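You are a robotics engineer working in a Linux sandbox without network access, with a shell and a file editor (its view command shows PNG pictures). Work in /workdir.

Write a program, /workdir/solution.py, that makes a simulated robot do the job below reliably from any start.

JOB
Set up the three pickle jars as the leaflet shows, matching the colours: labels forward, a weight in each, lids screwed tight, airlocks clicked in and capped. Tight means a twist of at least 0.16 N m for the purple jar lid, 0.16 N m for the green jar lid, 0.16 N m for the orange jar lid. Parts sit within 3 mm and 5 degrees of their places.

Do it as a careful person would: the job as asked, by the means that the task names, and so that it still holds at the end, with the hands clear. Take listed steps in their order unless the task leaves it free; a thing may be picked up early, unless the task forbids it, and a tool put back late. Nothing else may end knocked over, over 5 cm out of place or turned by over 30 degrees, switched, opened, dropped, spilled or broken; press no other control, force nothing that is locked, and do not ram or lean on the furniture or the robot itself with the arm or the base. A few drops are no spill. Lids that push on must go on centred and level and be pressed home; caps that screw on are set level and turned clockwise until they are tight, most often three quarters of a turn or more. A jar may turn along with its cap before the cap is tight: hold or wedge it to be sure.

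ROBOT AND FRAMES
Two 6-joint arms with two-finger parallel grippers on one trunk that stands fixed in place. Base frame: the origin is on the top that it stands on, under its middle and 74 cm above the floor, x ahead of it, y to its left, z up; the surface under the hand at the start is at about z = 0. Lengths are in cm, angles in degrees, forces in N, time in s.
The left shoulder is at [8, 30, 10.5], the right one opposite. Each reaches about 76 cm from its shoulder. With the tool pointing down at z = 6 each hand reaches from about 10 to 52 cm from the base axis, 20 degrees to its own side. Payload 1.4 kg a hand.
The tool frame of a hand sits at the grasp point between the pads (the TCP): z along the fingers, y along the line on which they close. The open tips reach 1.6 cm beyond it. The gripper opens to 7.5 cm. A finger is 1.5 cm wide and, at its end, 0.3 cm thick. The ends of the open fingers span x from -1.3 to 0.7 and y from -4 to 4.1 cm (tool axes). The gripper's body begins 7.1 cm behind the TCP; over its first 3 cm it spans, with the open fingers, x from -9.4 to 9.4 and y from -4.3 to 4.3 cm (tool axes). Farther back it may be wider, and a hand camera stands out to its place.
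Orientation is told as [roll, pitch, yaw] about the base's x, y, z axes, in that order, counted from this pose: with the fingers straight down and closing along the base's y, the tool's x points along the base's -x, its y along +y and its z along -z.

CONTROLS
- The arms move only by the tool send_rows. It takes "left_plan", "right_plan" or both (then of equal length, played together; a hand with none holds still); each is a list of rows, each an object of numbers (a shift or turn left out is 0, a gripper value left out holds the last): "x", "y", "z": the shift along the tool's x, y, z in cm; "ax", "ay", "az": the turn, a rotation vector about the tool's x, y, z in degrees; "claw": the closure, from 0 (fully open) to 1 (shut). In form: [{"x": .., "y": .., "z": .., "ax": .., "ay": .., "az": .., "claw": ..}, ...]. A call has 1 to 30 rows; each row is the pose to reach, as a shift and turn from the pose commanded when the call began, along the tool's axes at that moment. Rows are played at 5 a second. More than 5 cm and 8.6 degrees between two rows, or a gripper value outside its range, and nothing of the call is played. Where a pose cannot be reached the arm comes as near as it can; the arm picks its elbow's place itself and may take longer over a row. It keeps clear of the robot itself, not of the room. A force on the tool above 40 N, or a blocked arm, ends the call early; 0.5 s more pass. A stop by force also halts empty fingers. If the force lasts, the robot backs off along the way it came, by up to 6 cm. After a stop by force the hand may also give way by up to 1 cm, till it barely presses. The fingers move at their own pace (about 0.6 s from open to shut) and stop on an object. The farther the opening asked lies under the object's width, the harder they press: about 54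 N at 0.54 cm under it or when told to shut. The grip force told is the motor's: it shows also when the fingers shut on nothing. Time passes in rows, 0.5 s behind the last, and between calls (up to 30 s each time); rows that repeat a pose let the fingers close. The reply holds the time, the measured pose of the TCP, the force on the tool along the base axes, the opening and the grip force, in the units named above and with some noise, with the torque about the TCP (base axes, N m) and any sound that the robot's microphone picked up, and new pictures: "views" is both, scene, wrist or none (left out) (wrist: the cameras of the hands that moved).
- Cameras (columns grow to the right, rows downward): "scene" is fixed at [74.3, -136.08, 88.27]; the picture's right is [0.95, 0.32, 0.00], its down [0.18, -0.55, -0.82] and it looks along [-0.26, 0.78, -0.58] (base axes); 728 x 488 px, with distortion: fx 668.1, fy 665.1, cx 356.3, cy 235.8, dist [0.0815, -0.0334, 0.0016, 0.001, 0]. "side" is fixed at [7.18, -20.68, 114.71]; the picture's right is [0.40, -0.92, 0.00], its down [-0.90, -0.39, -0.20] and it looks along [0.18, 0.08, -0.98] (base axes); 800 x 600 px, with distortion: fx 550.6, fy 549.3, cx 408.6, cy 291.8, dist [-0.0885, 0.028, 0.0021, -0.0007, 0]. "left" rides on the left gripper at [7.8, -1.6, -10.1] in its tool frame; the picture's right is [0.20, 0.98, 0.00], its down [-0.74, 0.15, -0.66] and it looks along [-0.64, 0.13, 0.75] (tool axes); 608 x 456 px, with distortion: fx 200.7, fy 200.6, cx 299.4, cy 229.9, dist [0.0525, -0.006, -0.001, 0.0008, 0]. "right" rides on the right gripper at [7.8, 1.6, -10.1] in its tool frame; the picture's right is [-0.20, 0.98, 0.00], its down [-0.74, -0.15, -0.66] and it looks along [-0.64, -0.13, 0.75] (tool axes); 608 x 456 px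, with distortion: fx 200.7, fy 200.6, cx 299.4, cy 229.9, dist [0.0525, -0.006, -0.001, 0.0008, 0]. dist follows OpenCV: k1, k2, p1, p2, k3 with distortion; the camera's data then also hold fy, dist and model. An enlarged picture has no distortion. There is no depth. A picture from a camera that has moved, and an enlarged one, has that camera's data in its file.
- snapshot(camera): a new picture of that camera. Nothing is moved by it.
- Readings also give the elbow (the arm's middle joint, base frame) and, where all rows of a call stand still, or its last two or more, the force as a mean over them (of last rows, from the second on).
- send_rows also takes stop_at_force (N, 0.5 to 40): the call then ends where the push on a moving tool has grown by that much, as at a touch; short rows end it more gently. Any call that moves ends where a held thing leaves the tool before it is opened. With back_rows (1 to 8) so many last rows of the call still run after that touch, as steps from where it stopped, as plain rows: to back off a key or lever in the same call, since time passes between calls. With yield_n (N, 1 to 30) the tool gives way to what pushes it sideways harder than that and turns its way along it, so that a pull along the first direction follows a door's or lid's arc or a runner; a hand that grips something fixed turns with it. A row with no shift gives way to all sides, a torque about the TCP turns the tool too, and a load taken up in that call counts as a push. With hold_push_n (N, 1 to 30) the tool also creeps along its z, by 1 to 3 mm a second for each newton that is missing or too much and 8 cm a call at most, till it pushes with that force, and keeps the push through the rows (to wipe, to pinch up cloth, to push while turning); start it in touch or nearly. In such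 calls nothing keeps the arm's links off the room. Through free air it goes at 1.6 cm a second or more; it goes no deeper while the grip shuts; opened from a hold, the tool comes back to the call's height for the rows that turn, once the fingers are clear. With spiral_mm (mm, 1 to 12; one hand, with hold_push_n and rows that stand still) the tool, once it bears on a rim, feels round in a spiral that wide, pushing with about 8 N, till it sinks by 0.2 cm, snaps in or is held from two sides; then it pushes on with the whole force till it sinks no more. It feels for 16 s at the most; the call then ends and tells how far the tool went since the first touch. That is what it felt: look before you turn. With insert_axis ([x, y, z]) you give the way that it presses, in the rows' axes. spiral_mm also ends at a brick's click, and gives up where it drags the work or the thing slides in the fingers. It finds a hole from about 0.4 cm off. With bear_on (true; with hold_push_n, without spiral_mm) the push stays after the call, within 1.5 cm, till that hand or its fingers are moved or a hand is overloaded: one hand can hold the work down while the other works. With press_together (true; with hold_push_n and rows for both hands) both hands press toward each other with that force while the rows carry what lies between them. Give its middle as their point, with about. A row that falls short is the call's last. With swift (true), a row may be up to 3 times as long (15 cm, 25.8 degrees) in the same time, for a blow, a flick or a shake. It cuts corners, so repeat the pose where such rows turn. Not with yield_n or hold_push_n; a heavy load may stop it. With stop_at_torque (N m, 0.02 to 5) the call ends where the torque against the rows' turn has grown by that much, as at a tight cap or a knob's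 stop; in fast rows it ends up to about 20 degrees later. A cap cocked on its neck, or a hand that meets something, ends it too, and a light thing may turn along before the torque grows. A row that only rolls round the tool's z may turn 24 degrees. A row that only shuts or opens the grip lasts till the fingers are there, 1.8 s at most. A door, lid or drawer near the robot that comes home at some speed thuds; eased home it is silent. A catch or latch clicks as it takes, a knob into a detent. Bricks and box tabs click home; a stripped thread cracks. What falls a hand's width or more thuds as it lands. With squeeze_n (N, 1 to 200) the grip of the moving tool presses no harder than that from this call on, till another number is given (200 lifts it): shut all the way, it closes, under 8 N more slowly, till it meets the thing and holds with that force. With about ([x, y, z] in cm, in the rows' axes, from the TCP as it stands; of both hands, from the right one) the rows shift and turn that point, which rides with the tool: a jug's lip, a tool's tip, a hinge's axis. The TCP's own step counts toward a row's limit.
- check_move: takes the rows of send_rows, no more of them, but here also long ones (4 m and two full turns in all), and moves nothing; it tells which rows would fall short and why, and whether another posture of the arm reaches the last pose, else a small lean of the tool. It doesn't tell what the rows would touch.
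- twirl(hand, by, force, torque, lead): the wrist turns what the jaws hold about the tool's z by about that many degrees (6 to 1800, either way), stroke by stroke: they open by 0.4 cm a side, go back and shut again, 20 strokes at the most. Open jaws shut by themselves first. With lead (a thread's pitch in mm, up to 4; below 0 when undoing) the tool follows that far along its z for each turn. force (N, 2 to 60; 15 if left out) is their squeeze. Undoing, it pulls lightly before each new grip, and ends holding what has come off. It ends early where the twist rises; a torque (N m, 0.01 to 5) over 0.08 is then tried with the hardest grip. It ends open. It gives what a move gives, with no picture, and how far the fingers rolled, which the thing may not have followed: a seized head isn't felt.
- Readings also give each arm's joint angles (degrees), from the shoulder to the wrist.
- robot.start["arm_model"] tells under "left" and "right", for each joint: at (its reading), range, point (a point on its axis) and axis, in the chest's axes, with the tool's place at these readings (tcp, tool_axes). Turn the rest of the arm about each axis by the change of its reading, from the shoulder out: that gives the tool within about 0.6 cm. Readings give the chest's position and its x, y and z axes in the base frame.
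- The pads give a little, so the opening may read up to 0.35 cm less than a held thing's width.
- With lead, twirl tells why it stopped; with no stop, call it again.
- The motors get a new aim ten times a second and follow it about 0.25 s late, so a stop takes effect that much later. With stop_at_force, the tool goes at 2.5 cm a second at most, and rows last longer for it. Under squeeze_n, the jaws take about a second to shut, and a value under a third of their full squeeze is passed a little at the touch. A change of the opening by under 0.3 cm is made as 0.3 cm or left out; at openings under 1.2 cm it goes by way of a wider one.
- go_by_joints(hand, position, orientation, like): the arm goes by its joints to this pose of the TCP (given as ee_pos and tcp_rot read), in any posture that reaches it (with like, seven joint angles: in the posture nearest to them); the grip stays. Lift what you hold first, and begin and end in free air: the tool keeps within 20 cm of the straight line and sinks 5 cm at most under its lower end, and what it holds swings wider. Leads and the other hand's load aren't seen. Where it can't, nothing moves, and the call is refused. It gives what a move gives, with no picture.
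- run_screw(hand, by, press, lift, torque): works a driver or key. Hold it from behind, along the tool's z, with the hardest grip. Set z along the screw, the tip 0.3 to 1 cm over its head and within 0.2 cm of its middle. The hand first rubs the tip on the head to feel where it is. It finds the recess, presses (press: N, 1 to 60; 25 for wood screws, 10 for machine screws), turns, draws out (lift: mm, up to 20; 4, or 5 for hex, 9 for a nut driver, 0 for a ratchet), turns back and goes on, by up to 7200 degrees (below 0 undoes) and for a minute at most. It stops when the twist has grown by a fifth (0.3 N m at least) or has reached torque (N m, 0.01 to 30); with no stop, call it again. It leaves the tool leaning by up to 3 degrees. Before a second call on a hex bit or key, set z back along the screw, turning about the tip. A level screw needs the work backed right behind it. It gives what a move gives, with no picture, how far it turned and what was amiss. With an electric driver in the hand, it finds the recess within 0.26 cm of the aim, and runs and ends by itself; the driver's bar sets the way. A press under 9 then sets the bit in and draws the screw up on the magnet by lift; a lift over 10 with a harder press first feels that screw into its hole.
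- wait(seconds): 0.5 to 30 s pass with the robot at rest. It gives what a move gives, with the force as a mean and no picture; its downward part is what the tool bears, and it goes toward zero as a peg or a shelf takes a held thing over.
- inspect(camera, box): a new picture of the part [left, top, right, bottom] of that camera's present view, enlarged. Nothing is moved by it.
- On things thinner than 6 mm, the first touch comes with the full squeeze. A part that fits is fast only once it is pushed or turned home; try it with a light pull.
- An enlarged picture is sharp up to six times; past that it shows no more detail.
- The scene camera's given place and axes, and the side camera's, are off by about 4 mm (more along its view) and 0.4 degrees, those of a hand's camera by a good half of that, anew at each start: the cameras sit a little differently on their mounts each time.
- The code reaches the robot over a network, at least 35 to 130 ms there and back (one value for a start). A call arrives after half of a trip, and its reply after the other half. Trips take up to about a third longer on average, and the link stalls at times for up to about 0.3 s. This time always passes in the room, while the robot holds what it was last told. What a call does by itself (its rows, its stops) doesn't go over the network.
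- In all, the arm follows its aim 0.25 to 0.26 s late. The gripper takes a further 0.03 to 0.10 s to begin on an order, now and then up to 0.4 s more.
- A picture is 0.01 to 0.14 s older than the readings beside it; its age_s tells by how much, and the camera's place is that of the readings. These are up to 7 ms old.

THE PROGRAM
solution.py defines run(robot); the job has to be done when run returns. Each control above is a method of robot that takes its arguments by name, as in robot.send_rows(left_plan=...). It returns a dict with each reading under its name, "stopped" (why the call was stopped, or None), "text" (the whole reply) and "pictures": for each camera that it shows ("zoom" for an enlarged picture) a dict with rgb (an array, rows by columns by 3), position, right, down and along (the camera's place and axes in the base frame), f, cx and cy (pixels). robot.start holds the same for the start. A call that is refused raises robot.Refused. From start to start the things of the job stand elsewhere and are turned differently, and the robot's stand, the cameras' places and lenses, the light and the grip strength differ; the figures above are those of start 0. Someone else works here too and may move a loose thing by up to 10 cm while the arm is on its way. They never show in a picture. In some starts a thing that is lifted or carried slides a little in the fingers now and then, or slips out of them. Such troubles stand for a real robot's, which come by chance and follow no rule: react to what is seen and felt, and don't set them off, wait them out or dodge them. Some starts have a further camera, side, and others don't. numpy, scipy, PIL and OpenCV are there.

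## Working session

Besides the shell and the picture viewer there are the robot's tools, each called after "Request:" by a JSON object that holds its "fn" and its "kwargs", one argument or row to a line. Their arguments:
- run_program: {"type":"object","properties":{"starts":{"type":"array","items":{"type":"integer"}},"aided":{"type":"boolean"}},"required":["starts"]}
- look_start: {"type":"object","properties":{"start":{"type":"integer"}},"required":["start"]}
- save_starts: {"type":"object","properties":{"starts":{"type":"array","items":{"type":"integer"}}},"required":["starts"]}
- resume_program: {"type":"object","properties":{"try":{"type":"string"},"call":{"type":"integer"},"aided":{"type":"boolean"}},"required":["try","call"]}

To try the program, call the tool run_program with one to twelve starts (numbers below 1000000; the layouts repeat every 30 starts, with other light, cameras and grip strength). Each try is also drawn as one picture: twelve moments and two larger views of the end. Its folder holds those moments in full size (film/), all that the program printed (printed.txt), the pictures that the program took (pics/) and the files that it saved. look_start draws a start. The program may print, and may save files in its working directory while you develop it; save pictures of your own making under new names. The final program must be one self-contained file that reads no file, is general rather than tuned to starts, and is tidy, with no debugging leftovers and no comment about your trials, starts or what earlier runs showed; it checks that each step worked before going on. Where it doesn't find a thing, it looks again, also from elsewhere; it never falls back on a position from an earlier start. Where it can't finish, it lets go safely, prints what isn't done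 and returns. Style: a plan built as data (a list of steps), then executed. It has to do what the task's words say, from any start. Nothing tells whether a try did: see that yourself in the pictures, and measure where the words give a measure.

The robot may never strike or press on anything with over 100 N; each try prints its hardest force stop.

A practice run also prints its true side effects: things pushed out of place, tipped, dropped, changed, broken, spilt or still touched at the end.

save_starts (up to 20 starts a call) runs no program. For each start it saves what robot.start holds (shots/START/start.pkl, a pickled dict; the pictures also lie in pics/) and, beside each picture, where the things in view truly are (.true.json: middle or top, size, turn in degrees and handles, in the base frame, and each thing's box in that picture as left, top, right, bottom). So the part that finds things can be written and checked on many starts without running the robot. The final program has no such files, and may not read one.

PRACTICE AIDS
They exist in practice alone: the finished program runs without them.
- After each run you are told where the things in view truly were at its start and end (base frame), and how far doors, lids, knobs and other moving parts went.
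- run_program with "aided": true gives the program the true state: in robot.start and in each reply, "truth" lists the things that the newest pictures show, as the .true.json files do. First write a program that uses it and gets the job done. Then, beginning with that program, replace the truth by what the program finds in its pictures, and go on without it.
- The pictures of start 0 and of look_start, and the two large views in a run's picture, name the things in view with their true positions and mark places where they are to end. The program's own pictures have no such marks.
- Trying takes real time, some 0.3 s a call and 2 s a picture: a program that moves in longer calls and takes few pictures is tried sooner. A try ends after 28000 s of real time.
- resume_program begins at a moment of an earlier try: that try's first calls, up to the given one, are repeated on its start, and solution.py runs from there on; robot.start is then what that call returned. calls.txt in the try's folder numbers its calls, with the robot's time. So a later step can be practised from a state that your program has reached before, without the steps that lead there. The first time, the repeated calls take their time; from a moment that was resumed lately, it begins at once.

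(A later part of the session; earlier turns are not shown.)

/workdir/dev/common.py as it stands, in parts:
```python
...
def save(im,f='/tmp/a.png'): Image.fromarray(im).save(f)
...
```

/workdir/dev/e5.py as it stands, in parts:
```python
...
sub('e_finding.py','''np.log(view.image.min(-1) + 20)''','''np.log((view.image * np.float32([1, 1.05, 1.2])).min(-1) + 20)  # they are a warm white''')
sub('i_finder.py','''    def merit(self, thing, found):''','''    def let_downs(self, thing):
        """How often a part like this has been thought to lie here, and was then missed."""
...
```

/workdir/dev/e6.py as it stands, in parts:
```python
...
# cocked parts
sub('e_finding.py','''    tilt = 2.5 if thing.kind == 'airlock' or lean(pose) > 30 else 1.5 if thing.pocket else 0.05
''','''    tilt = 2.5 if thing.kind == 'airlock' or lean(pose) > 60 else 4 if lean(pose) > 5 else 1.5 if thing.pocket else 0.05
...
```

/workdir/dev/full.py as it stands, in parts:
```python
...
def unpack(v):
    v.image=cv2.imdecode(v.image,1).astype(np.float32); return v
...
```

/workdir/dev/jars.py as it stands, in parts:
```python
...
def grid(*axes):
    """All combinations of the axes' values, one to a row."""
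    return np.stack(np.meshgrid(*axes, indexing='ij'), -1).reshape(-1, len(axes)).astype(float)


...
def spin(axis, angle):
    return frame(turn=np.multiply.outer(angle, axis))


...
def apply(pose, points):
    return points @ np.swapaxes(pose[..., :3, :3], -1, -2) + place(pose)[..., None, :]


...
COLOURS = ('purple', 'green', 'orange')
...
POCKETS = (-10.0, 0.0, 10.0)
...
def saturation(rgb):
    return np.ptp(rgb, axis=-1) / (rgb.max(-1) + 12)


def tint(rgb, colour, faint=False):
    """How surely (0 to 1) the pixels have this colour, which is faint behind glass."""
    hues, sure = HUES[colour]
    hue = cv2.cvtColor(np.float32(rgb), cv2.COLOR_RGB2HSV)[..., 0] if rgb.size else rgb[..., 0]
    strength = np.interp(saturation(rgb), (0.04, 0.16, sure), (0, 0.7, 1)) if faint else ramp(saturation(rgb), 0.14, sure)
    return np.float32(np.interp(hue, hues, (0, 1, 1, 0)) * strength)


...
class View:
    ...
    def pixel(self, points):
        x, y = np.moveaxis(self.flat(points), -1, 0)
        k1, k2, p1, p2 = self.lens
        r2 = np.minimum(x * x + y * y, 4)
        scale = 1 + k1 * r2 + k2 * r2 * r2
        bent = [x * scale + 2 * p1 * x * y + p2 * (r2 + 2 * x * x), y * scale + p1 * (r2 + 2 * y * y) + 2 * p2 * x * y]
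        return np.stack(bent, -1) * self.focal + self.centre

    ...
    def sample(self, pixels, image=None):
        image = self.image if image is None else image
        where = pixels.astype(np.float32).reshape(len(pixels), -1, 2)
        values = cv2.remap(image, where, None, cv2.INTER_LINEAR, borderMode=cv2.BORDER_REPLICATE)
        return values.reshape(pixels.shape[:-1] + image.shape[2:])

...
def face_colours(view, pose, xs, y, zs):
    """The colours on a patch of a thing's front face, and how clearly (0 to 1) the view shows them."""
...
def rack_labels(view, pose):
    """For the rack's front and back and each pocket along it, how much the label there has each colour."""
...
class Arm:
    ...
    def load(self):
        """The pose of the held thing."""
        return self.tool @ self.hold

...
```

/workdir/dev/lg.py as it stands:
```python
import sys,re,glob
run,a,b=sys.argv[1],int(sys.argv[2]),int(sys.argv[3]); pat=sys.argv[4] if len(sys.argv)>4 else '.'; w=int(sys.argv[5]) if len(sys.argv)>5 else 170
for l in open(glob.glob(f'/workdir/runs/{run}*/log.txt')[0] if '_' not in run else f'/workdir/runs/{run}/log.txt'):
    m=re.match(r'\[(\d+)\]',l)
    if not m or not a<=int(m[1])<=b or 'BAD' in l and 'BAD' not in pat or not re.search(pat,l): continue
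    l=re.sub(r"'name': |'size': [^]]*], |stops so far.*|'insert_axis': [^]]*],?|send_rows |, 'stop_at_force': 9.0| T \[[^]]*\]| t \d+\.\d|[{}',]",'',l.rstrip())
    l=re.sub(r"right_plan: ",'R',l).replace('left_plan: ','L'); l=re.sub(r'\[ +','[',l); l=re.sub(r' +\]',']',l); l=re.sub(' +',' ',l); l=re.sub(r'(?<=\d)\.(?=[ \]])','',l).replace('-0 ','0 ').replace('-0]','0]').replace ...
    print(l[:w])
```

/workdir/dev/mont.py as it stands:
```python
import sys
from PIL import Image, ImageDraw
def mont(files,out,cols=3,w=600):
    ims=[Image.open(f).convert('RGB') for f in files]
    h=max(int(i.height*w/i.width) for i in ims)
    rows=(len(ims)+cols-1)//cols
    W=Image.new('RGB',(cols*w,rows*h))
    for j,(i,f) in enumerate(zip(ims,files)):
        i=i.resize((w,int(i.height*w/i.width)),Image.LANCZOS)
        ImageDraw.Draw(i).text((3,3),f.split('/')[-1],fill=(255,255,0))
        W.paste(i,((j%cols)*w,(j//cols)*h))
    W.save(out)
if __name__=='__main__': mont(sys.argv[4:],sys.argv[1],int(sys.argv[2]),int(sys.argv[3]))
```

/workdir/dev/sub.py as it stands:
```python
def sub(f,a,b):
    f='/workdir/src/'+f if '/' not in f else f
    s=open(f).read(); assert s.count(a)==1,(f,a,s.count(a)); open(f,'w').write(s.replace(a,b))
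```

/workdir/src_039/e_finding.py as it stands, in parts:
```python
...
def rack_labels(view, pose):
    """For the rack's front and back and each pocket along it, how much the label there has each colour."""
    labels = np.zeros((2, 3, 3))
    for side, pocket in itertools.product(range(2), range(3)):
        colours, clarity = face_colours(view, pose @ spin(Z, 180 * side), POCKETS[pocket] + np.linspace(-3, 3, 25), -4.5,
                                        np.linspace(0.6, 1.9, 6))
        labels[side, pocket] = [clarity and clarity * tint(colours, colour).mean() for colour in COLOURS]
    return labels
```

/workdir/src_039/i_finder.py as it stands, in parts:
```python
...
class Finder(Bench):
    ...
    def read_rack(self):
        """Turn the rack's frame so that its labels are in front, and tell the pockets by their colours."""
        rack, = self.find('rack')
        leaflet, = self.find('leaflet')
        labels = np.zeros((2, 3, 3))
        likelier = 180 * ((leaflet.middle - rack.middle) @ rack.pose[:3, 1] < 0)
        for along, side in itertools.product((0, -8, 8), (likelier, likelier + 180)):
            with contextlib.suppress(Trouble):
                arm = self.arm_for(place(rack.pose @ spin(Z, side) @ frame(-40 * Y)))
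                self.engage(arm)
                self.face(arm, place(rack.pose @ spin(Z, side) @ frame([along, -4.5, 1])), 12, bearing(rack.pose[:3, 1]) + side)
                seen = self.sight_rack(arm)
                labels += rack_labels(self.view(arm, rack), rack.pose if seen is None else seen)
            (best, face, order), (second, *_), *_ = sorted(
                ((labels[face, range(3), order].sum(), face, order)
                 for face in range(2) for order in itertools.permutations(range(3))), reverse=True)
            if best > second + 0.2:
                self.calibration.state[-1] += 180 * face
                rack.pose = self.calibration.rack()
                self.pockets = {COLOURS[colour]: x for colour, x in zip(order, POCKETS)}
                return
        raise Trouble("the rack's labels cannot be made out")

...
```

```bash
cd /workdir/dev; python lg.py 040_start71 0 125 '==|!!|sight_rack' 220 | head -60; grep -h UNDER ../runs/040_*/log.txt
```

```text
[0] == survey
[5] == calibrate right
[7] sight_rack rack ok q 0.66 vis 0.84 moved [1.6 -0.8 0.2 -1.8 -0.6 1] at [43.75 -1.39 1.43] lean 1.9 right
[9] sight_rack rack ok q 0.70 vis 0.83 moved [0.2 -0.1 0 -0.2 -0.6 0.5] at [44.33 -2.03 1.17] lean 0.6 right
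[11] sight_rack rack ok q 0.65 vis 0.74 moved [-0.1 0 -0.1 -0.1 -0.1 0.1] at [44.62 -2.11 1.14] lean 0.1 right
[14] sight_rack rack ok q 0.54 vis 1.00 moved [-0.5 -0.1 -0.1 -0.1 -0.1 -0.2] at [45.04 -2.11 1.07] lean 0.2 right
[16] sight_rack rack ok q 0.65 vis 0.70 moved [0 0.2 0 0.3 0.1 -0.1] at [44.41 -1.81 1.16] lean 0.3 right
[18] sight_rack rack ok q 0.51 vis 1.00 moved [-0.3 -0.2 0.3 -1.1 -0.1 -0.2] at [44.84 -1.55 1.49] lean 1.1 right
[20] sight_rack rack ok q 0.63 vis 1.00 moved [-0.1 0 -0.1 -0.2 -0.1 0] at [44.94 -1.65 1.13] lean 0.2 right
[22] sight_rack rack NO q 0.34 vis 0.86 moved [0.1 0.1 -0.3 0.4 -0.1 0.3] at [44.8 -1.8 0.9] lean 0.4 right
[26] == search
[68] == set_upright
[68] == read_rack
[68] == calibrate left
[71] sight_rack rack ok q 0.57 vis 0.82 moved [0.2 0.5 -0.1 1.1 0 -0.2] at [44.75 -2.19 1.15] lean 1.1 left
[73] sight_rack rack ok q 0.59 vis 0.85 moved [0 -0.2 0 -0.3 0.3 -0.1] at [44.94 -1.54 1.15] lean 0.5 left
[75] sight_rack rack ok q 0.65 vis 0.75 moved [0.1 -0.1 -0.1 -0.4 0.2 -0.1] at [44.83 -1.61 1.11] lean 0.5 left
[77] sight_rack rack ok q 0.53 vis 0.91 moved [0.2 0.1 0.1 0 -0.1 -0.3] at [44.69 -1.71 1.29] lean 0.1 left
[80] sight_rack rack ok q 0.57 vis 0.63 moved [0.2 0.2 0 0.2 0 -0.2] at [44.72 -1.86 1.21] lean 0.2 left
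[82] sight_rack rack ok q 0.64 vis 1.00 moved [0 0.3 0.4 -0.6 0.3 0] at [44.97 -2.05 1.59] lean 0.6 left
[84] sight_rack rack NO q 0.39 vis 0.80 moved [0.3 -0.2 0 -0.2 -0.3 0.2] at [44.73 -1.57 1.16] lean 0.4 left
[86] sight_rack rack ok q 0.62 vis 0.74 moved [0.1 -0.2 0.1 -0.5 -0.2 0] at [44.99 -1.64 1.27] lean 0.5 left
[88] sight_rack rack ok q 0.60 vis 0.73 moved [0 0 0 0.1 0.1 0.1] at [45.05 -1.85 1.22] lean 0.1 left
[93] sight_rack rack NO q 0.36 vis 0.97 moved [0.1 0.1 -0.6 1.2 0 -0.1] at [44.97 -1.89 0.64] lean 1.2 right
[99] sight_rack rack ok q 0.57 vis 0.54 moved [0.1 0 0 0 -0.1 -0.1] at [44.91 -1.87 1.17] lean 0.1 left
[104] sight_rack rack NO q 0.38 vis 0.95 moved [0 0.1 -0.2 0.4 0.5 0.4] at [44.96 -1.98 1.03] lean 0.6 right
[110] sight_rack rack ok q 0.55 vis 0.84 moved [0 0 -0.1 0 -0.1 0] at [45.01 -1.93 1.13] lean 0.1 left
[116] sight_rack rack ok q 0.48 vis 0.92 moved [-0.1 0.2 0 0 -0.1 -0.1] at [45.08 -2.06 1.15] lean 0.1 right
[117] !! read_rack the racks labels cannot be made out
[117] == recover
[120] == search
[120] == set_upright
[120] == read_rack
[125] sight_rack rack ok q 0.61 vis 0.74 moved [0.1 0.1 0 0.1 0 -0.1] at [44.83 -2 1.21] lean 0.1 left
[747] UNDER orange 0.10 views 2 true [0.1 0. ]
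[751] UNDER green 0.08 views 2 true [ 0.1 -0.1]
[756] UNDER purple 0.05 views 2 true [0. 0.]
[1146] UNDER purple 0.57 views 2 true [0.2 0.1]
[1332] UNDER purple 0.13 views 2 true [ 0.  -0.1]
[1336] UNDER green 0.15 views 2 true [ 0.  -0.1]
[1341] UNDER orange 0.16 views 2 true [0.1 0. ]
[696] UNDER orange 0.14 views 2 true [-0.1  0.1]
[700] UNDER green 0.03 views 2 true [0. 0.]
[704] UNDER purple 0.12 views 2 true [0.1 0. ]
[685] UNDER purple 0.04 views 2 true [0.1 0. ]
[692] UNDER orange 0.05 views 3 true [0. 0.]
[697] UNDER green 0.03 views 2 true [ 0.  -0.1]
[1070] UNDER orange 0.03 views 5 true [ 0.1 -0.1]
[1075] UNDER green 0.08 views 2 true [0.  0.1]
[1080] UNDER purple 0.03 views 2 true [0. 0.]
```

View /workdir/runs/040_start71/film.png

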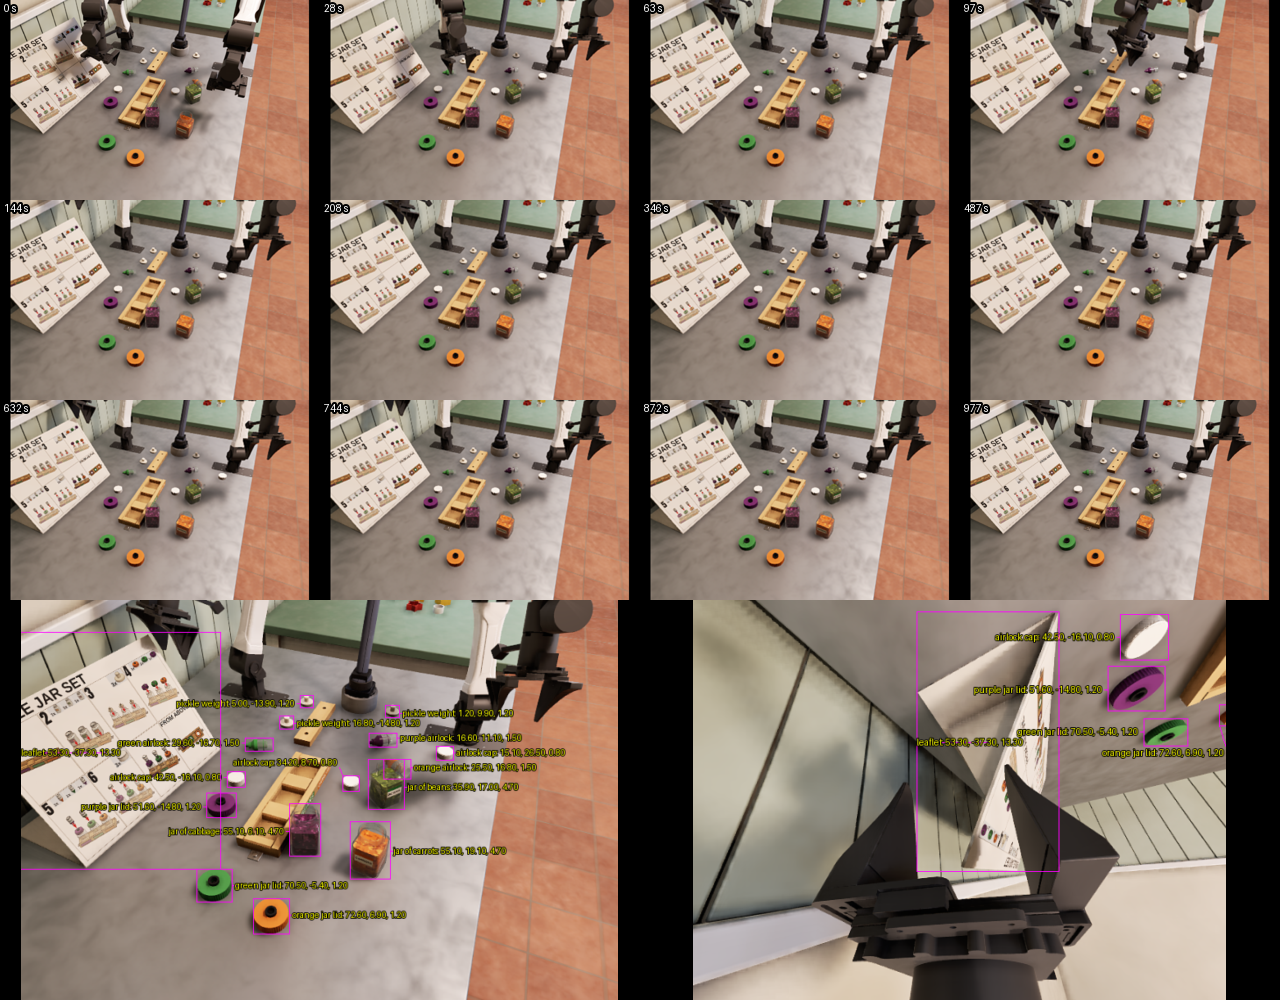

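```bash
cd /workdir/dev; python mont.py /tmp/m.png 3 520 ../runs/040_start71/fits/{0088,0093,0099,0104,0110,0116}_sight_rack_rack.jpg; cat common.py; ls ../runs/040_start71/pics | head -70 | tail -30
```

```text
import pickle, json, numpy as np, glob, cv2
def load(i): return pickle.load(open(f'/workdir/shots/{i}/start.pkl','rb'))
def truth(i):
    th={}
    for f in glob.glob(f'/workdir/shots/{i}/pics/*.true.json'):
        for t in json.load(open(f))['things']:
            th[(t['name'],tuple(t['centre']))]=t
    return list(th.values())
def project(p,P):
    P=np.asarray(P,float); d=P-np.asarray(p['position'])
    x=d@np.asarray(p['right']); y=d@np.asarray(p['down']); z=d@np.asarray(p['along'])
    x=x/z;y=y/z
    if 'dist' in p:
        k1,k2,p1,p2,k3=p['dist']; r2=x*x+y*y
        g=1+k1*r2+k2*r2*r2+k3*r2**3
        x,y=x*g+2*p1*x*y+p2*(r2+2*x*x), y*g+p1*(r2+2*y*y)+2*p2*x*y
    return np.stack([p['f']*x+p['cx'],p.get('fy',p['f'])*y+p['cy']],-1)
def topdown(p,z=0,x0=-15,x1=95,y0=-85,y1=45,res=5):
    xs=np.arange(x1,x0,-1/res); ys=np.arange(y1,y0,-1/res)
    X,Y=np.meshgrid(xs,ys,indexing='ij')
    uv=project(p,np.stack([X,Y,np.full_like(X,z)],-1)).astype(np.float32)
    return cv2.remap(p['rgb'],uv[...,0],uv[...,1],cv2.INTER_CUBIC)
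from PIL import Image
def P(run,name): return pickle.load(open(f'/workdir/runs/{run}/{name}.pkl','rb'))
def plane_view(p,origin,ax,ay,xr,yr,res=20,grid=1.0):
    origin,ax,ay=map(np.asarray,(origin,ax,ay))
    xs=np.arange(xr[0],xr[1],1/res); ys=np.arange(yr[1],yr[0],-1/res)
    Xg,Yg=np.meshgrid(xs,ys)
    uv=project(p,origin+Xg[...,None]*ax+Yg[...,None]*ay).astype(np.float32)
    im=cv2.remap(p['rgb'],uv[...,0],uv[...,1],cv2.INTER_CUBIC).copy()
    if grid:
        ov=im.copy()
        for x in np.arange(np.ceil(xr[0]),xr[1],grid):
            u=int(round((x-xr[0])*res)); cv2.line(ov,(u,0),(u,im.shape[0]),(255,0,0) if x%5==0 else (0,160,255),1)
            if x%2==0: cv2.putText(im,'%g'%x,(u+2,12),0,0.4,(255,255,0),1); cv2.putText(ov,'%g'%x,(u+2,12),0,0.4,(255,255,0),1)
        for y in np.arange(np.ceil(yr[0]),yr[1],grid):
            v=int(round((yr[1]-y)*res)); cv2.line(ov,(0,v),(im.shape[1],v),(255,0,0) if y%5==0 else (0,160,255),1)
            if y%2==0: cv2.putText(im,'%g'%y,(2,v-2),0,0.4,(255,255,0),1); cv2.putText(ov,'%g'%y,(2,v-2),0,0.4,(255,255,0),1)
        im=cv2.addWeighted(im,0.6,ov,0.4,0)
    return im
def save(im,f='/tmp/a.png'): Image.fromarray(im).save(f)
def gam(im,g=0.55): return (255*(im/255.)**g).astype(np.uint8)
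034_right.json
034_right.png
035_side.json
035_side.png
036_zoom.json
036_zoom.png
037_side.json
037_side.png
038_zoom.json
038_zoom.png
039_side.json
039_side.png
040_zoom.json
040_zoom.png
041_zoom.json
041_zoom.png
043_side.json
043_side.png
044_zoom.json
044_zoom.png
045_zoom.json
045_zoom.png
047_zoom.json
047_zoom.png
048_side.json
048_side.png
049_zoom.json
049_zoom.png
051_zoom.json
051_zoom.png
```

View /tmp/m.png

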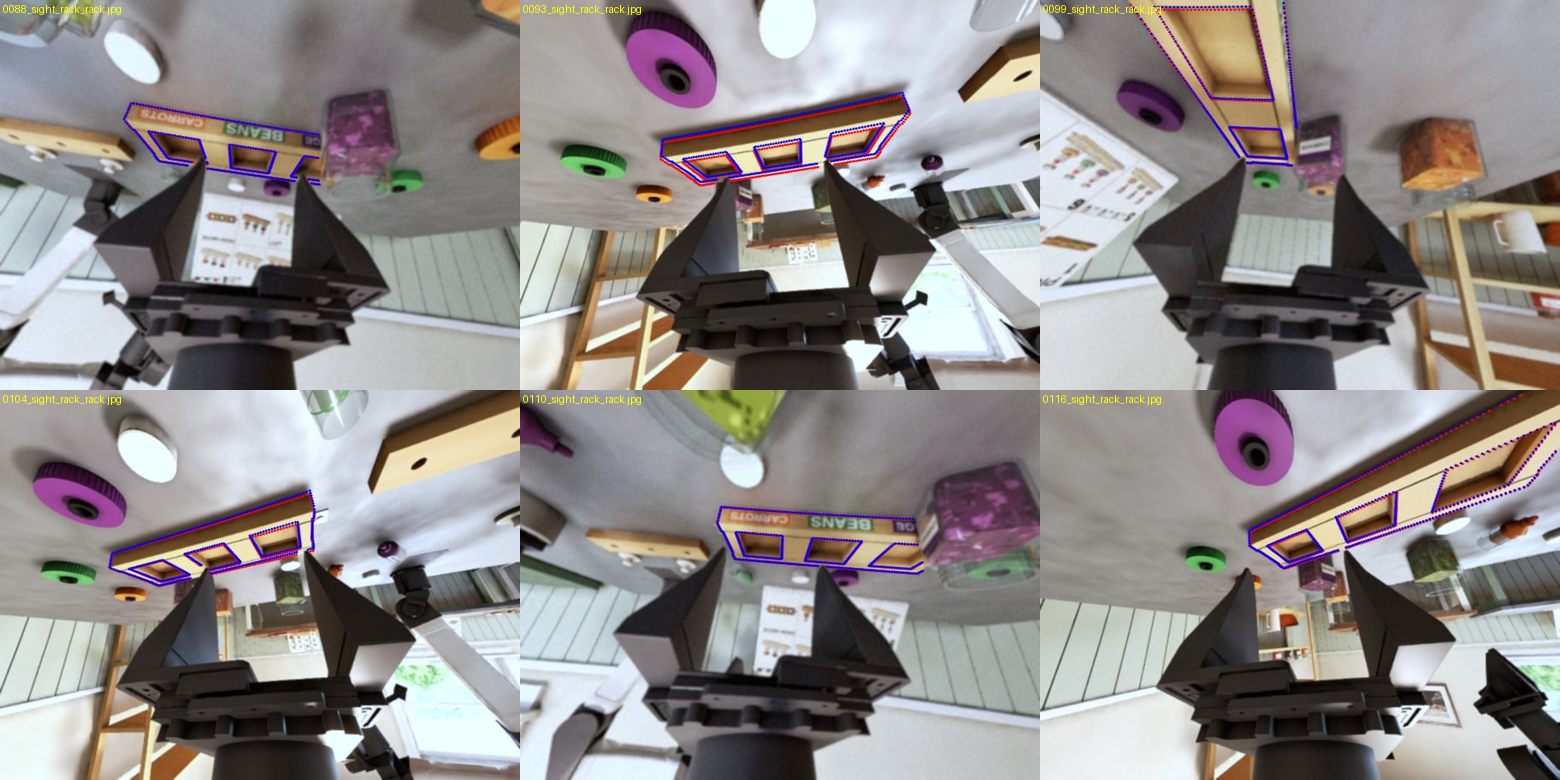

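```bash
cd /workdir/dev; cat > racklab.py <<'EOF'
from full import *
import glob,re
for run in sys.argv[1:]:
    log=open(f'/workdir/runs/{run}/log.txt').read().split('\n')
    n0=next(int(re.match(r'\[(\d+)',l)[1]) for l in log if '== read_rack' in l)
    n1=next((int(re.match(r'\[(\d+)',l)[1]) for l in log if '== lay_out' in l or '!! read_rack' in l),n0+40)
    for f in sorted(glob.glob(f'/workdir/runs/{run}/fits/*_sight_rack_rack.pkl')):
        n=int(os.path.basename(f)[:4])
        if n0<=n<=n1:
            v,th,start,ft,t=pickle.load(open(f,'rb')); unpack(v)
            L=rack_labels(v,ft.pose if ft.quality>0.45 else start)
            print(run,n,*[' '.join(str(r.round(2)) for r in L[s]) for s in range(2)],sep=' | ')
EOF
OMP_NUM_THREADS=1 python racklab.py 040_start71 040_start66 040_start83 040_start87 040_start88 040_start68 038_start70 038_start73 038_start82 038_start86
```

```text
040_start71 | 71 | [0. 0. 0.] [0.   0.02 0.  ] [0.   0.   0.11] | [0. 0. 0.] [0. 0. 0.] [0. 0. 0.]
040_start71 | 73 | [0. 0. 0.] [0.   0.13 0.  ] [0.   0.   0.64] | [0. 0. 0.] [0. 0. 0.] [0. 0. 0.]
040_start71 | 75 | [0. 0. 0.] [0.   0.16 0.  ] [0.   0.   0.64] | [0. 0. 0.] [0. 0. 0.] [0. 0. 0.]
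040_start71 | 77 | [0. 0. 0.] [0.   0.07 0.  ] [0.   0.   0.51] | [0. 0. 0.] [0. 0. 0.] [0. 0. 0.]
040_start71 | 80 | [0. 0. 0.] [0.   0.01 0.  ] [0. 0. 0.] | [0. 0. 0.] [0. 0. 0.] [0. 0. 0.]
040_start71 | 82 | [0. 0. 0.] [0. 0. 0.] [0. 0. 0.] | [0. 0. 0.] [0. 0. 0.] [0. 0. 0.]
040_start71 | 84 | [0. 0. 0.] [0. 0. 0.] [0. 0. 0.] | [0. 0. 0.] [0. 0. 0.] [0. 0. 0.]
040_start71 | 86 | [0. 0. 0.] [0. 0. 0.] [0. 0. 0.] | [0. 0. 0.] [0. 0. 0.] [0. 0. 0.]
040_start71 | 88 | [0. 0. 0.] [0.   0.13 0.  ] [0.   0.   0.65] | [0. 0. 0.] [0. 0. 0.] [0. 0. 0.]
040_start71 | 93 | [0. 0. 0.] [0. 0. 0.] [0. 0. 0.] | [0.   0.   0.99] [0. 0. 1.] [0. 0. 1.]
040_start71 | 99 | [0. 0. 0.] [0. 0. 0.] [0. 0. 0.] | [0. 0. 0.] [0. 0. 0.] [0. 0. 0.]
040_start71 | 104 | [0. 0. 0.] [0. 0. 0.] [0. 0. 0.] | [0.   0.   0.99] [0. 0. 1.] [0.   0.   0.97]
040_start71 | 110 | [0. 0. 0.] [0.   0.14 0.  ] [0.   0.   0.64] | [0. 0. 0.] [0. 0. 0.] [0. 0. 0.]
040_start71 | 116 | [0. 0. 0.] [0. 0. 0.] [0. 0. 0.] | [0.   0.   0.84] [0. 0. 1.] [0. 0. 1.]
040_start66 | 81 | [0. 0. 0.] [0. 0. 0.] [0. 0. 0.] | [0.48 0.   0.  ] [0.   0.35 0.  ] [0.  0.  0.9]
040_start83 | 79 | [0. 0. 0.] [0. 0. 0.] [0. 0. 0.] | [0.37 0.   0.  ] [0.   0.19 0.  ] [0.   0.   0.71]
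040_start87 | 90 | [0. 0. 0.] [0. 0. 0.] [0. 0. 0.] | [0.31 0.   0.  ] [0.   0.19 0.  ] [0.   0.   0.84]
040_start88 | 372 | [0. 0. 0.] [0. 0. 0.] [0. 0. 0.] | [0.31 0.   0.  ] [0.   0.21 0.  ] [0.   0.   0.87]
040_start68 | 279 | [0. 0. 0.] [0. 0. 0.] [0. 0. 0.] | [0.1  0.   0.01] [0.   0.21 0.  ] [0.  0.  0.6]
038_start70 | 70 | [0. 0. 0.] [0. 0. 0.] [0. 0. 0.] | [0.27 0.   0.  ] [0.   0.15 0.  ] [0.   0.   0.64]
038_start73 | 126 | [0. 0. 0.] [0. 0. 0.] [0. 0. 0.] | [0.51 0.   0.  ] [0.  0.4 0. ] [0.   0.   0.91]
038_start82 | 84 | [0. 0. 0.] [0. 0. 0.] [0. 0. 0.] | [0.34 0.   0.  ] [0.   0.21 0.  ] [0.   0.   0.79]
038_start86 | 140 | [0. 0. 0.] [0. 0. 0.] [0. 0. 0.] | [0.19 0.   0.  ] [0.   0.19 0.  ] [0.   0.   0.54]
```

```bash
cd /workdir/dev; cat > racklab2.py <<'EOF'
from full import *
import glob,re
ims=[]
for run,n,side in [('040_start71',88,0),('040_start71',110,0),('040_start71',93,1),('040_start66',81,1),('040_start83',79,1),('040_start68',279,1),('038_start70',70,1),('038_start86',140,1)]:
    v,th,start,ft,t=pickle.load(open(f'/workdir/runs/{run}/fits/{n:04d}_sight_rack_rack.pkl','rb')); unpack(v)
    pose=(ft.pose if ft.quality>0.45 else start)@spin(Z,180*side); out=[]
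    for x in POCKETS:
        c,cl=face_colours(v,pose,x+np.linspace(-3,3,25),-4.5,np.linspace(0.6,1.9,6))
        if len(c)>10:
            h=cv2.cvtColor(np.float32(c),cv2.COLOR_RGB2HSV)[...,0].ravel(); s=saturation(c).ravel(); k=s>np.median(s)
            out.append('cl %.2f h %s s %s'%(cl,np.percentile(h[k],[20,50,80]).round(),np.percentile(s,[10,50,90]).round(2)))
    print(run,n,*out,sep=' | ')
    g=grid(np.linspace(-15,15,900),(-4.5,),np.linspace(2.5,0,75)); px=v.pixel(apply(pose,g))
    ims.append(v.sample(px.reshape(900,75,2)).transpose(1,0,2).clip(0,255).astype(np.uint8))
Image.fromarray(np.vstack(ims)).save('/tmp/m.png')
EOF
OMP_NUM_THREADS=1 python racklab2.py
```

```text
040_start71 | 88 | cl 0.00 h [272. 278. 325.] s [0.17 0.22 0.28] | cl 1.00 h [ 73. 106. 117.] s [0.08 0.12 0.28] | cl 1.00 h [23. 24. 27.] s [0.22 0.38 0.57]
040_start71 | 110 | cl 0.00 h [285. 297. 338.] s [0.14 0.18 0.31] | cl 1.00 h [ 81. 107. 123.] s [0.08 0.13 0.29] | cl 1.00 h [22. 23. 25.] s [0.22 0.39 0.56]
040_start71 | 93 | cl 1.00 h [30. 31. 31.] s [0.55 0.56 0.59] | cl 1.00 h [29. 30. 30.] s [0.55 0.56 0.57] | cl 1.00 h [30. 30. 31.] s [0.57 0.58 0.6 ]
040_start66 | 81 | cl 1.00 h [312. 319. 324.] s [0.12 0.25 0.55] | cl 1.00 h [ 84.  92. 103.] s [0.14 0.21 0.4 ] | cl 1.00 h [23. 23. 24.] s [0.38 0.53 0.7 ]
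040_start83 | 79 | cl 1.00 h [285. 296. 313.] s [0.15 0.23 0.46] | cl 1.00 h [108. 124. 134.] s [0.11 0.17 0.32] | cl 1.00 h [25. 27. 28.] s [0.23 0.43 0.63]
040_start68 | 279 | cl 0.76 h [ 11. 334. 345.] s [0.12 0.19 0.38] | cl 0.86 h [57. 82. 98.] s [0.12 0.19 0.35] | cl 0.73 h [22. 23. 26.] s [0.33 0.47 0.58]
038_start70 | 70 | cl 1.00 h [297. 303. 334.] s [0.11 0.18 0.35] | cl 1.00 h [ 87. 122. 128.] s [0.09 0.15 0.29] | cl 1.00 h [26. 28. 30.] s [0.21 0.38 0.56]
038_start86 | 140 | cl 0.76 h [319. 331. 348.] s [0.13 0.21 0.41] | cl 0.83 h [ 75. 111. 123.] s [0.09 0.15 0.34] | cl 0.68 h [25. 27. 29.] s [0.31 0.45 0.55]
```

View /tmp/m.png

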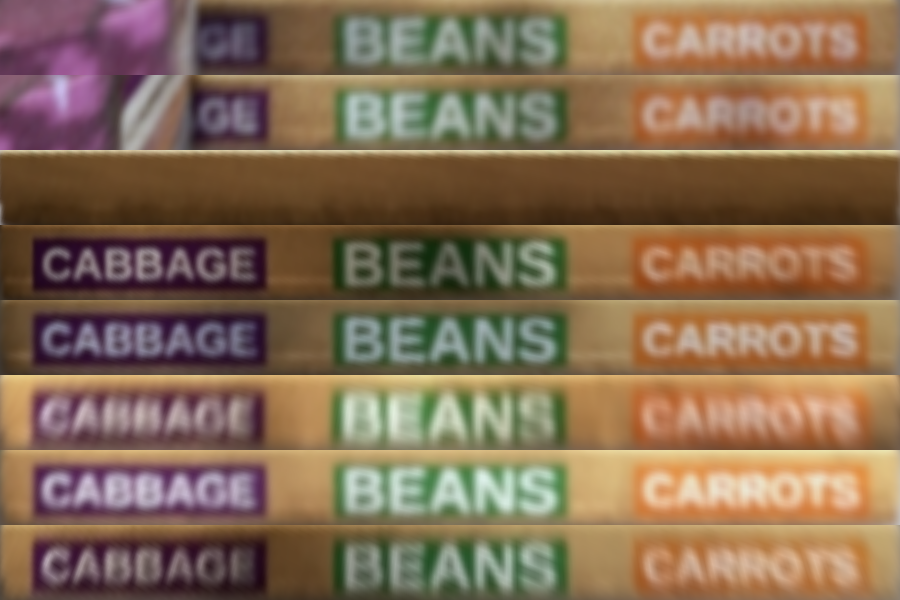

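```bash
cd /workdir/dev; cat > e10.py <<'EOF'
from sub import sub
sub('e_finding.py', '''POCKETS[pocket] + np.linspace(-3, 3, 25), -4.5,
                                        np.linspace(0.6, 1.9, 6))
        labels[side, pocket] = [clarity and clarity * tint(colours, colour).mean() for colour in COLOURS]''',
'''POCKETS[pocket] + np.linspace(-3.7, 3.7, 31), -4.5,
                                        np.linspace(0.3, 2.1, 8))
        labels[side, pocket] = [clarity and clarity * tint(colours, colour, colour != 'orange').mean() for colour in COLOURS]''')
sub('i_finder.py', '''            (best, face, order), (second, *_), *_ = sorted(
                ((labels[face, range(3), order].sum(), face, order)
                 for face in range(2) for order in itertools.permutations(range(3))), reverse=True)
            if best > second + 0.2:
''', '''            labelled = labels[..., :2].max(1).sum(1)  # by purple and green alone, as bare wood may pass for orange
            face = labelled.argmax()
            (best, order), (second, _), *_ = sorted(
                ((labels[face, range(3), order].sum(), order) for order in itertools.permutations(range(3))), reverse=True)
            if min(np.ptp(labelled), best - second) > 0.2:
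''')
EOF
python e10.py; ./build.sh; OMP_NUM_THREADS=1 python racklab.py 040_start71 040_start66 040_start83 040_start87 040_start88 040_start68 038_start70 038_start73 038_start82 038_start86 | grep -v '| \[0. 0. 0.\] \[0. 0. 0.\] \[0. 0. 0.\] | \[0. 0. 0.\] \[0. 0. 0.\] \[0. 0. 0.\]'
python lg.py 040_start68 0 700 '==|!!|~|BAD' 170 | head -120
```

```text
040_start71 | 71 | [0. 0. 0.] [0.   0.09 0.  ] [0.  0.  0.1] | [0. 0. 0.] [0. 0. 0.] [0. 0. 0.]
040_start71 | 73 | [0. 0. 0.] [0.  0.5 0. ] [0.   0.   0.73] | [0. 0. 0.] [0. 0. 0.] [0. 0. 0.]
040_start71 | 75 | [0. 0. 0.] [0.   0.47 0.  ] [0.   0.   0.71] | [0. 0. 0.] [0. 0. 0.] [0. 0. 0.]
040_start71 | 77 | [0.01 0.   0.  ] [0.   0.45 0.  ] [0.01 0.   0.63] | [0. 0. 0.] [0. 0. 0.] [0. 0. 0.]
040_start71 | 80 | [0. 0. 0.] [0.   0.06 0.  ] [0. 0. 0.] | [0. 0. 0.] [0. 0. 0.] [0. 0. 0.]
040_start71 | 88 | [0. 0. 0.] [0.   0.45 0.  ] [0.   0.   0.74] | [0. 0. 0.] [0. 0. 0.] [0. 0. 0.]
040_start71 | 93 | [0. 0. 0.] [0. 0. 0.] [0. 0. 0.] | [0.   0.   0.99] [0. 0. 1.] [0.   0.   0.99]
040_start71 | 104 | [0. 0. 0.] [0. 0. 0.] [0. 0. 0.] | [0.   0.   0.99] [0. 0. 1.] [0.   0.   0.97]
040_start71 | 110 | [0.02 0.   0.  ] [0.   0.47 0.  ] [0.   0.   0.74] | [0. 0. 0.] [0. 0. 0.] [0. 0. 0.]
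040_start71 | 116 | [0. 0. 0.] [0. 0. 0.] [0. 0. 0.] | [0.   0.   0.73] [0. 0. 1.] [0. 0. 1.]
040_start66 | 81 | [0. 0. 0.] [0. 0. 0.] [0. 0. 0.] | [0.59 0.   0.  ] [0.   0.65 0.  ] [0.   0.   0.93]
040_start83 | 79 | [0. 0. 0.] [0. 0. 0.] [0. 0. 0.] | [0.47 0.   0.  ] [0.   0.48 0.  ] [0.   0.   0.78]
040_start87 | 90 | [0. 0. 0.] [0. 0. 0.] [0. 0. 0.] | [0.52 0.   0.07] [0.   0.52 0.  ] [0.   0.   0.88]
040_start88 | 372 | [0. 0. 0.] [0. 0. 0.] [0. 0. 0.] | [0.53 0.   0.07] [0.   0.53 0.  ] [0.   0.   0.91]
040_start68 | 279 | [0. 0. 0.] [0. 0. 0.] [0. 0. 0.] | [0.24 0.   0.08] [0.   0.51 0.  ] [0.   0.   0.63]
038_start70 | 70 | [0. 0. 0.] [0. 0. 0.] [0. 0. 0.] | [0.56 0.   0.05] [0.   0.54 0.  ] [0.  0.  0.7]
038_start73 | 126 | [0. 0. 0.] [0. 0. 0.] [0. 0. 0.] | [0.66 0.   0.  ] [0.   0.76 0.  ] [0.   0.   0.94]
038_start82 | 84 | [0. 0. 0.] [0. 0. 0.] [0. 0. 0.] | [0.59 0.   0.02] [0.   0.58 0.  ] [0.   0.   0.84]
038_start86 | 140 | [0. 0. 0.] [0. 0. 0.] [0. 0. 0.] | [0.36 0.   0.07] [0.   0.49 0.  ] [0.   0.   0.56]
[0] == survey
[5] == calibrate right
[24] == search
[255] == calibrate left
[276] == set_upright
[276] == read_rack
[280] == lay_out
[284] == pick orange airlock@[28.3 -32.63 1.5] Move(right cost 13.4 final to [12 11.35 1.48] tilts [18.02 0])
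[293] == put_down right arr(1 4 4)
[302] ~ orange airlock [11.9 7.8 4.0] -> [13.3 7.8 1.5] yaw -178.0 1.0 tilt 90
[302] == put_stand_back
[302] == put_in jar purple
[314] == pick purple jar@[57.28 22.78 4] Move(left cost 7.0 via to [28 12 0] tilts [25.11 25])
[324] == put_down left arr(1 4 4)
[333] ~ jar of cabbage [27.9 12.4 7.9] -> [28.1 12.4 4.7] yaw 0.0 0.0 tilt 0
[336] == pick purple jar@[27.94 12.2 4] Move(right cost 3.1 final to [32.11 -5.15 3] tilts [20.06 20])
[368] ~ jar of cabbage [31.9 -5.1 7.8] -> [31.9 -5.1 5.5] yaw -90.0 -90.0 tilt 0
[368] == put_in jar green
[378] == pick green jar@[42.41 -16.07 4.01] Move(right cost 3.6 final to [32.09 -15.12 3] tilts [20.13 20])
[407] ~ jar of beans [31.9 -15.0 7.9] -> [31.9 -15.0 5.5] yaw -90.0 -90.0 tilt 0
[407] == put_in jar orange
[420] == pick orange jar@[19.48 -10.44 4.01] Move(left cost 6.6 via to [12 -4 0] tilts [19.96 20])
[432] == put_down left arr(1 4 4)
[441] ~ jar of carrots [12.1 -4.0 7.8] -> [11.9 -3.5 4.7] yaw 60.0 60.0 tilt 0
[444] == pick orange jar@[11.93 -3.78 4] Move(right cost 3.2 final to [32.08 -25.09 3] tilts [19.99 20])
[462] ~ jar of carrots [11.8 -3.6 4.8] -> [12.1 -3.6 4.7] yaw 63.0 64.0 tilt 0
[465] == pick orange jar@[11.99 -3.25 4.04] Move(right cost 3.2 final to [32.08 -25.09 3] tilts [20.19 20])
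[492] ~ jar of carrots [31.8 -25.0 8.0] -> [31.9 -25.0 5.5] yaw -90.0 -90.0 tilt 0
[492] == put_weight_in purple
[492] == put_in weight purple
[494] == pick weight@[18.93 -50.81 1] Move(right cost 2.7 final to [32.06 -5.16 10.7] tilts [25.01 25])
[524] ~ pickle weight [32.0 -5.0 12.2] -> [32.0 -5.0 8.4] yaw 153.0 153.0 tilt 0
[527] == put_weight_in green
[527] == put_in weight green
[529] == pick weight@[27.38 -51.79 1] Move(right cost 2.7 final to [32.03 -15.17 10.7] tilts [25.01 25])
[561] ~ pickle weight [31.9 -15.1 12.3] -> [32.0 -15.1 8.4] yaw 75.0 75.0 tilt 0
[561] ~ jar of beans [31.9 -15.0 5.5] -> [32.0 -15.0 5.5] yaw -90.0 -90.0 tilt 0
[564] == put_weight_in orange
[564] == put_in weight orange
[566] == pick weight@[22.28 -42.16 1] Move(right cost 3.3 final to [32.01 -25.17 10.7] tilts [19.99 20])
[601] ~ jar of carrots [31.9 -25.0 5.5] -> [32.0 -25.1 5.5] yaw -90.0 -90.0 tilt 0
[601] ~ pickle weight [32.0 -25.1 12.2] -> [32.0 -25.1 8.4] yaw -118.0 -118.0 tilt 0
[604] == screw_lid purple
[604] == put_in lid purple
[606] == pick purple lid@[20.18 21.2 1.2] Move(left cost 3.7 final to [32.03 -5.19 10.7] tilts [20.01 20])
[644] == lose purple lid@[32.21 -5.12 10.8]
[644] !! lose the purple lid is no longer where it was
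[644] !! put_in the purple lid is no longer where it was
[644] !! screw_lid the purple lid is no longer where it was
[644] == recover
[646] == search
[658] BAD purple lid [45.45 -9.92 1.2] purple jar lid centre: [32.2 -5.1 12.2] yaw: -116.0 tilt: 1 foot_top_z: [11.0 13.5]
[658] == set_upright
[662] == pick purple lid@[45.45 -9.92 1.2] Move(right cost 6.9 via to [32 16 2.4] tilts [28.95 29])
[673] ~ jar of cabbage [31.9 -5.1 5.5] -> [31.9 -4.9 5.5] yaw -90.0 -90.0 tilt 0
[673] ~ pickle weight [32.0 -5.0 8.4] -> [31.6 -4.7 8.4] yaw 153.0 147.0 tilt 0
[673] == put_down right arr(1 4 4)
[682] ~ purple jar lid [31.4 15.7 4.3] -> [31.7 15.9 1.2] yaw 177.0 177.0 tilt 180
[684] == pick purple lid@[31.98 16 1.2] Move(left cost 1.5 final to [46.96 0.6 2.95] tilts [36.61 53])
[689] == pick purple lid@[31.44 15.41 1.2] Move(left cost 1.5 final to [36.6 9.04 2.95] tilts [47.75 41])
[695] == pick purple lid@[32 15.74 1.2] Move(left cost 1.5 final to [46.96 0.6 2.95] tilts [36.79 53])
[699] == pick purple lid@[31.46 15.49 1.2] Move(left cost 1.5 final to [36.6 9.04 2.95] tilts [48.12 41])
```

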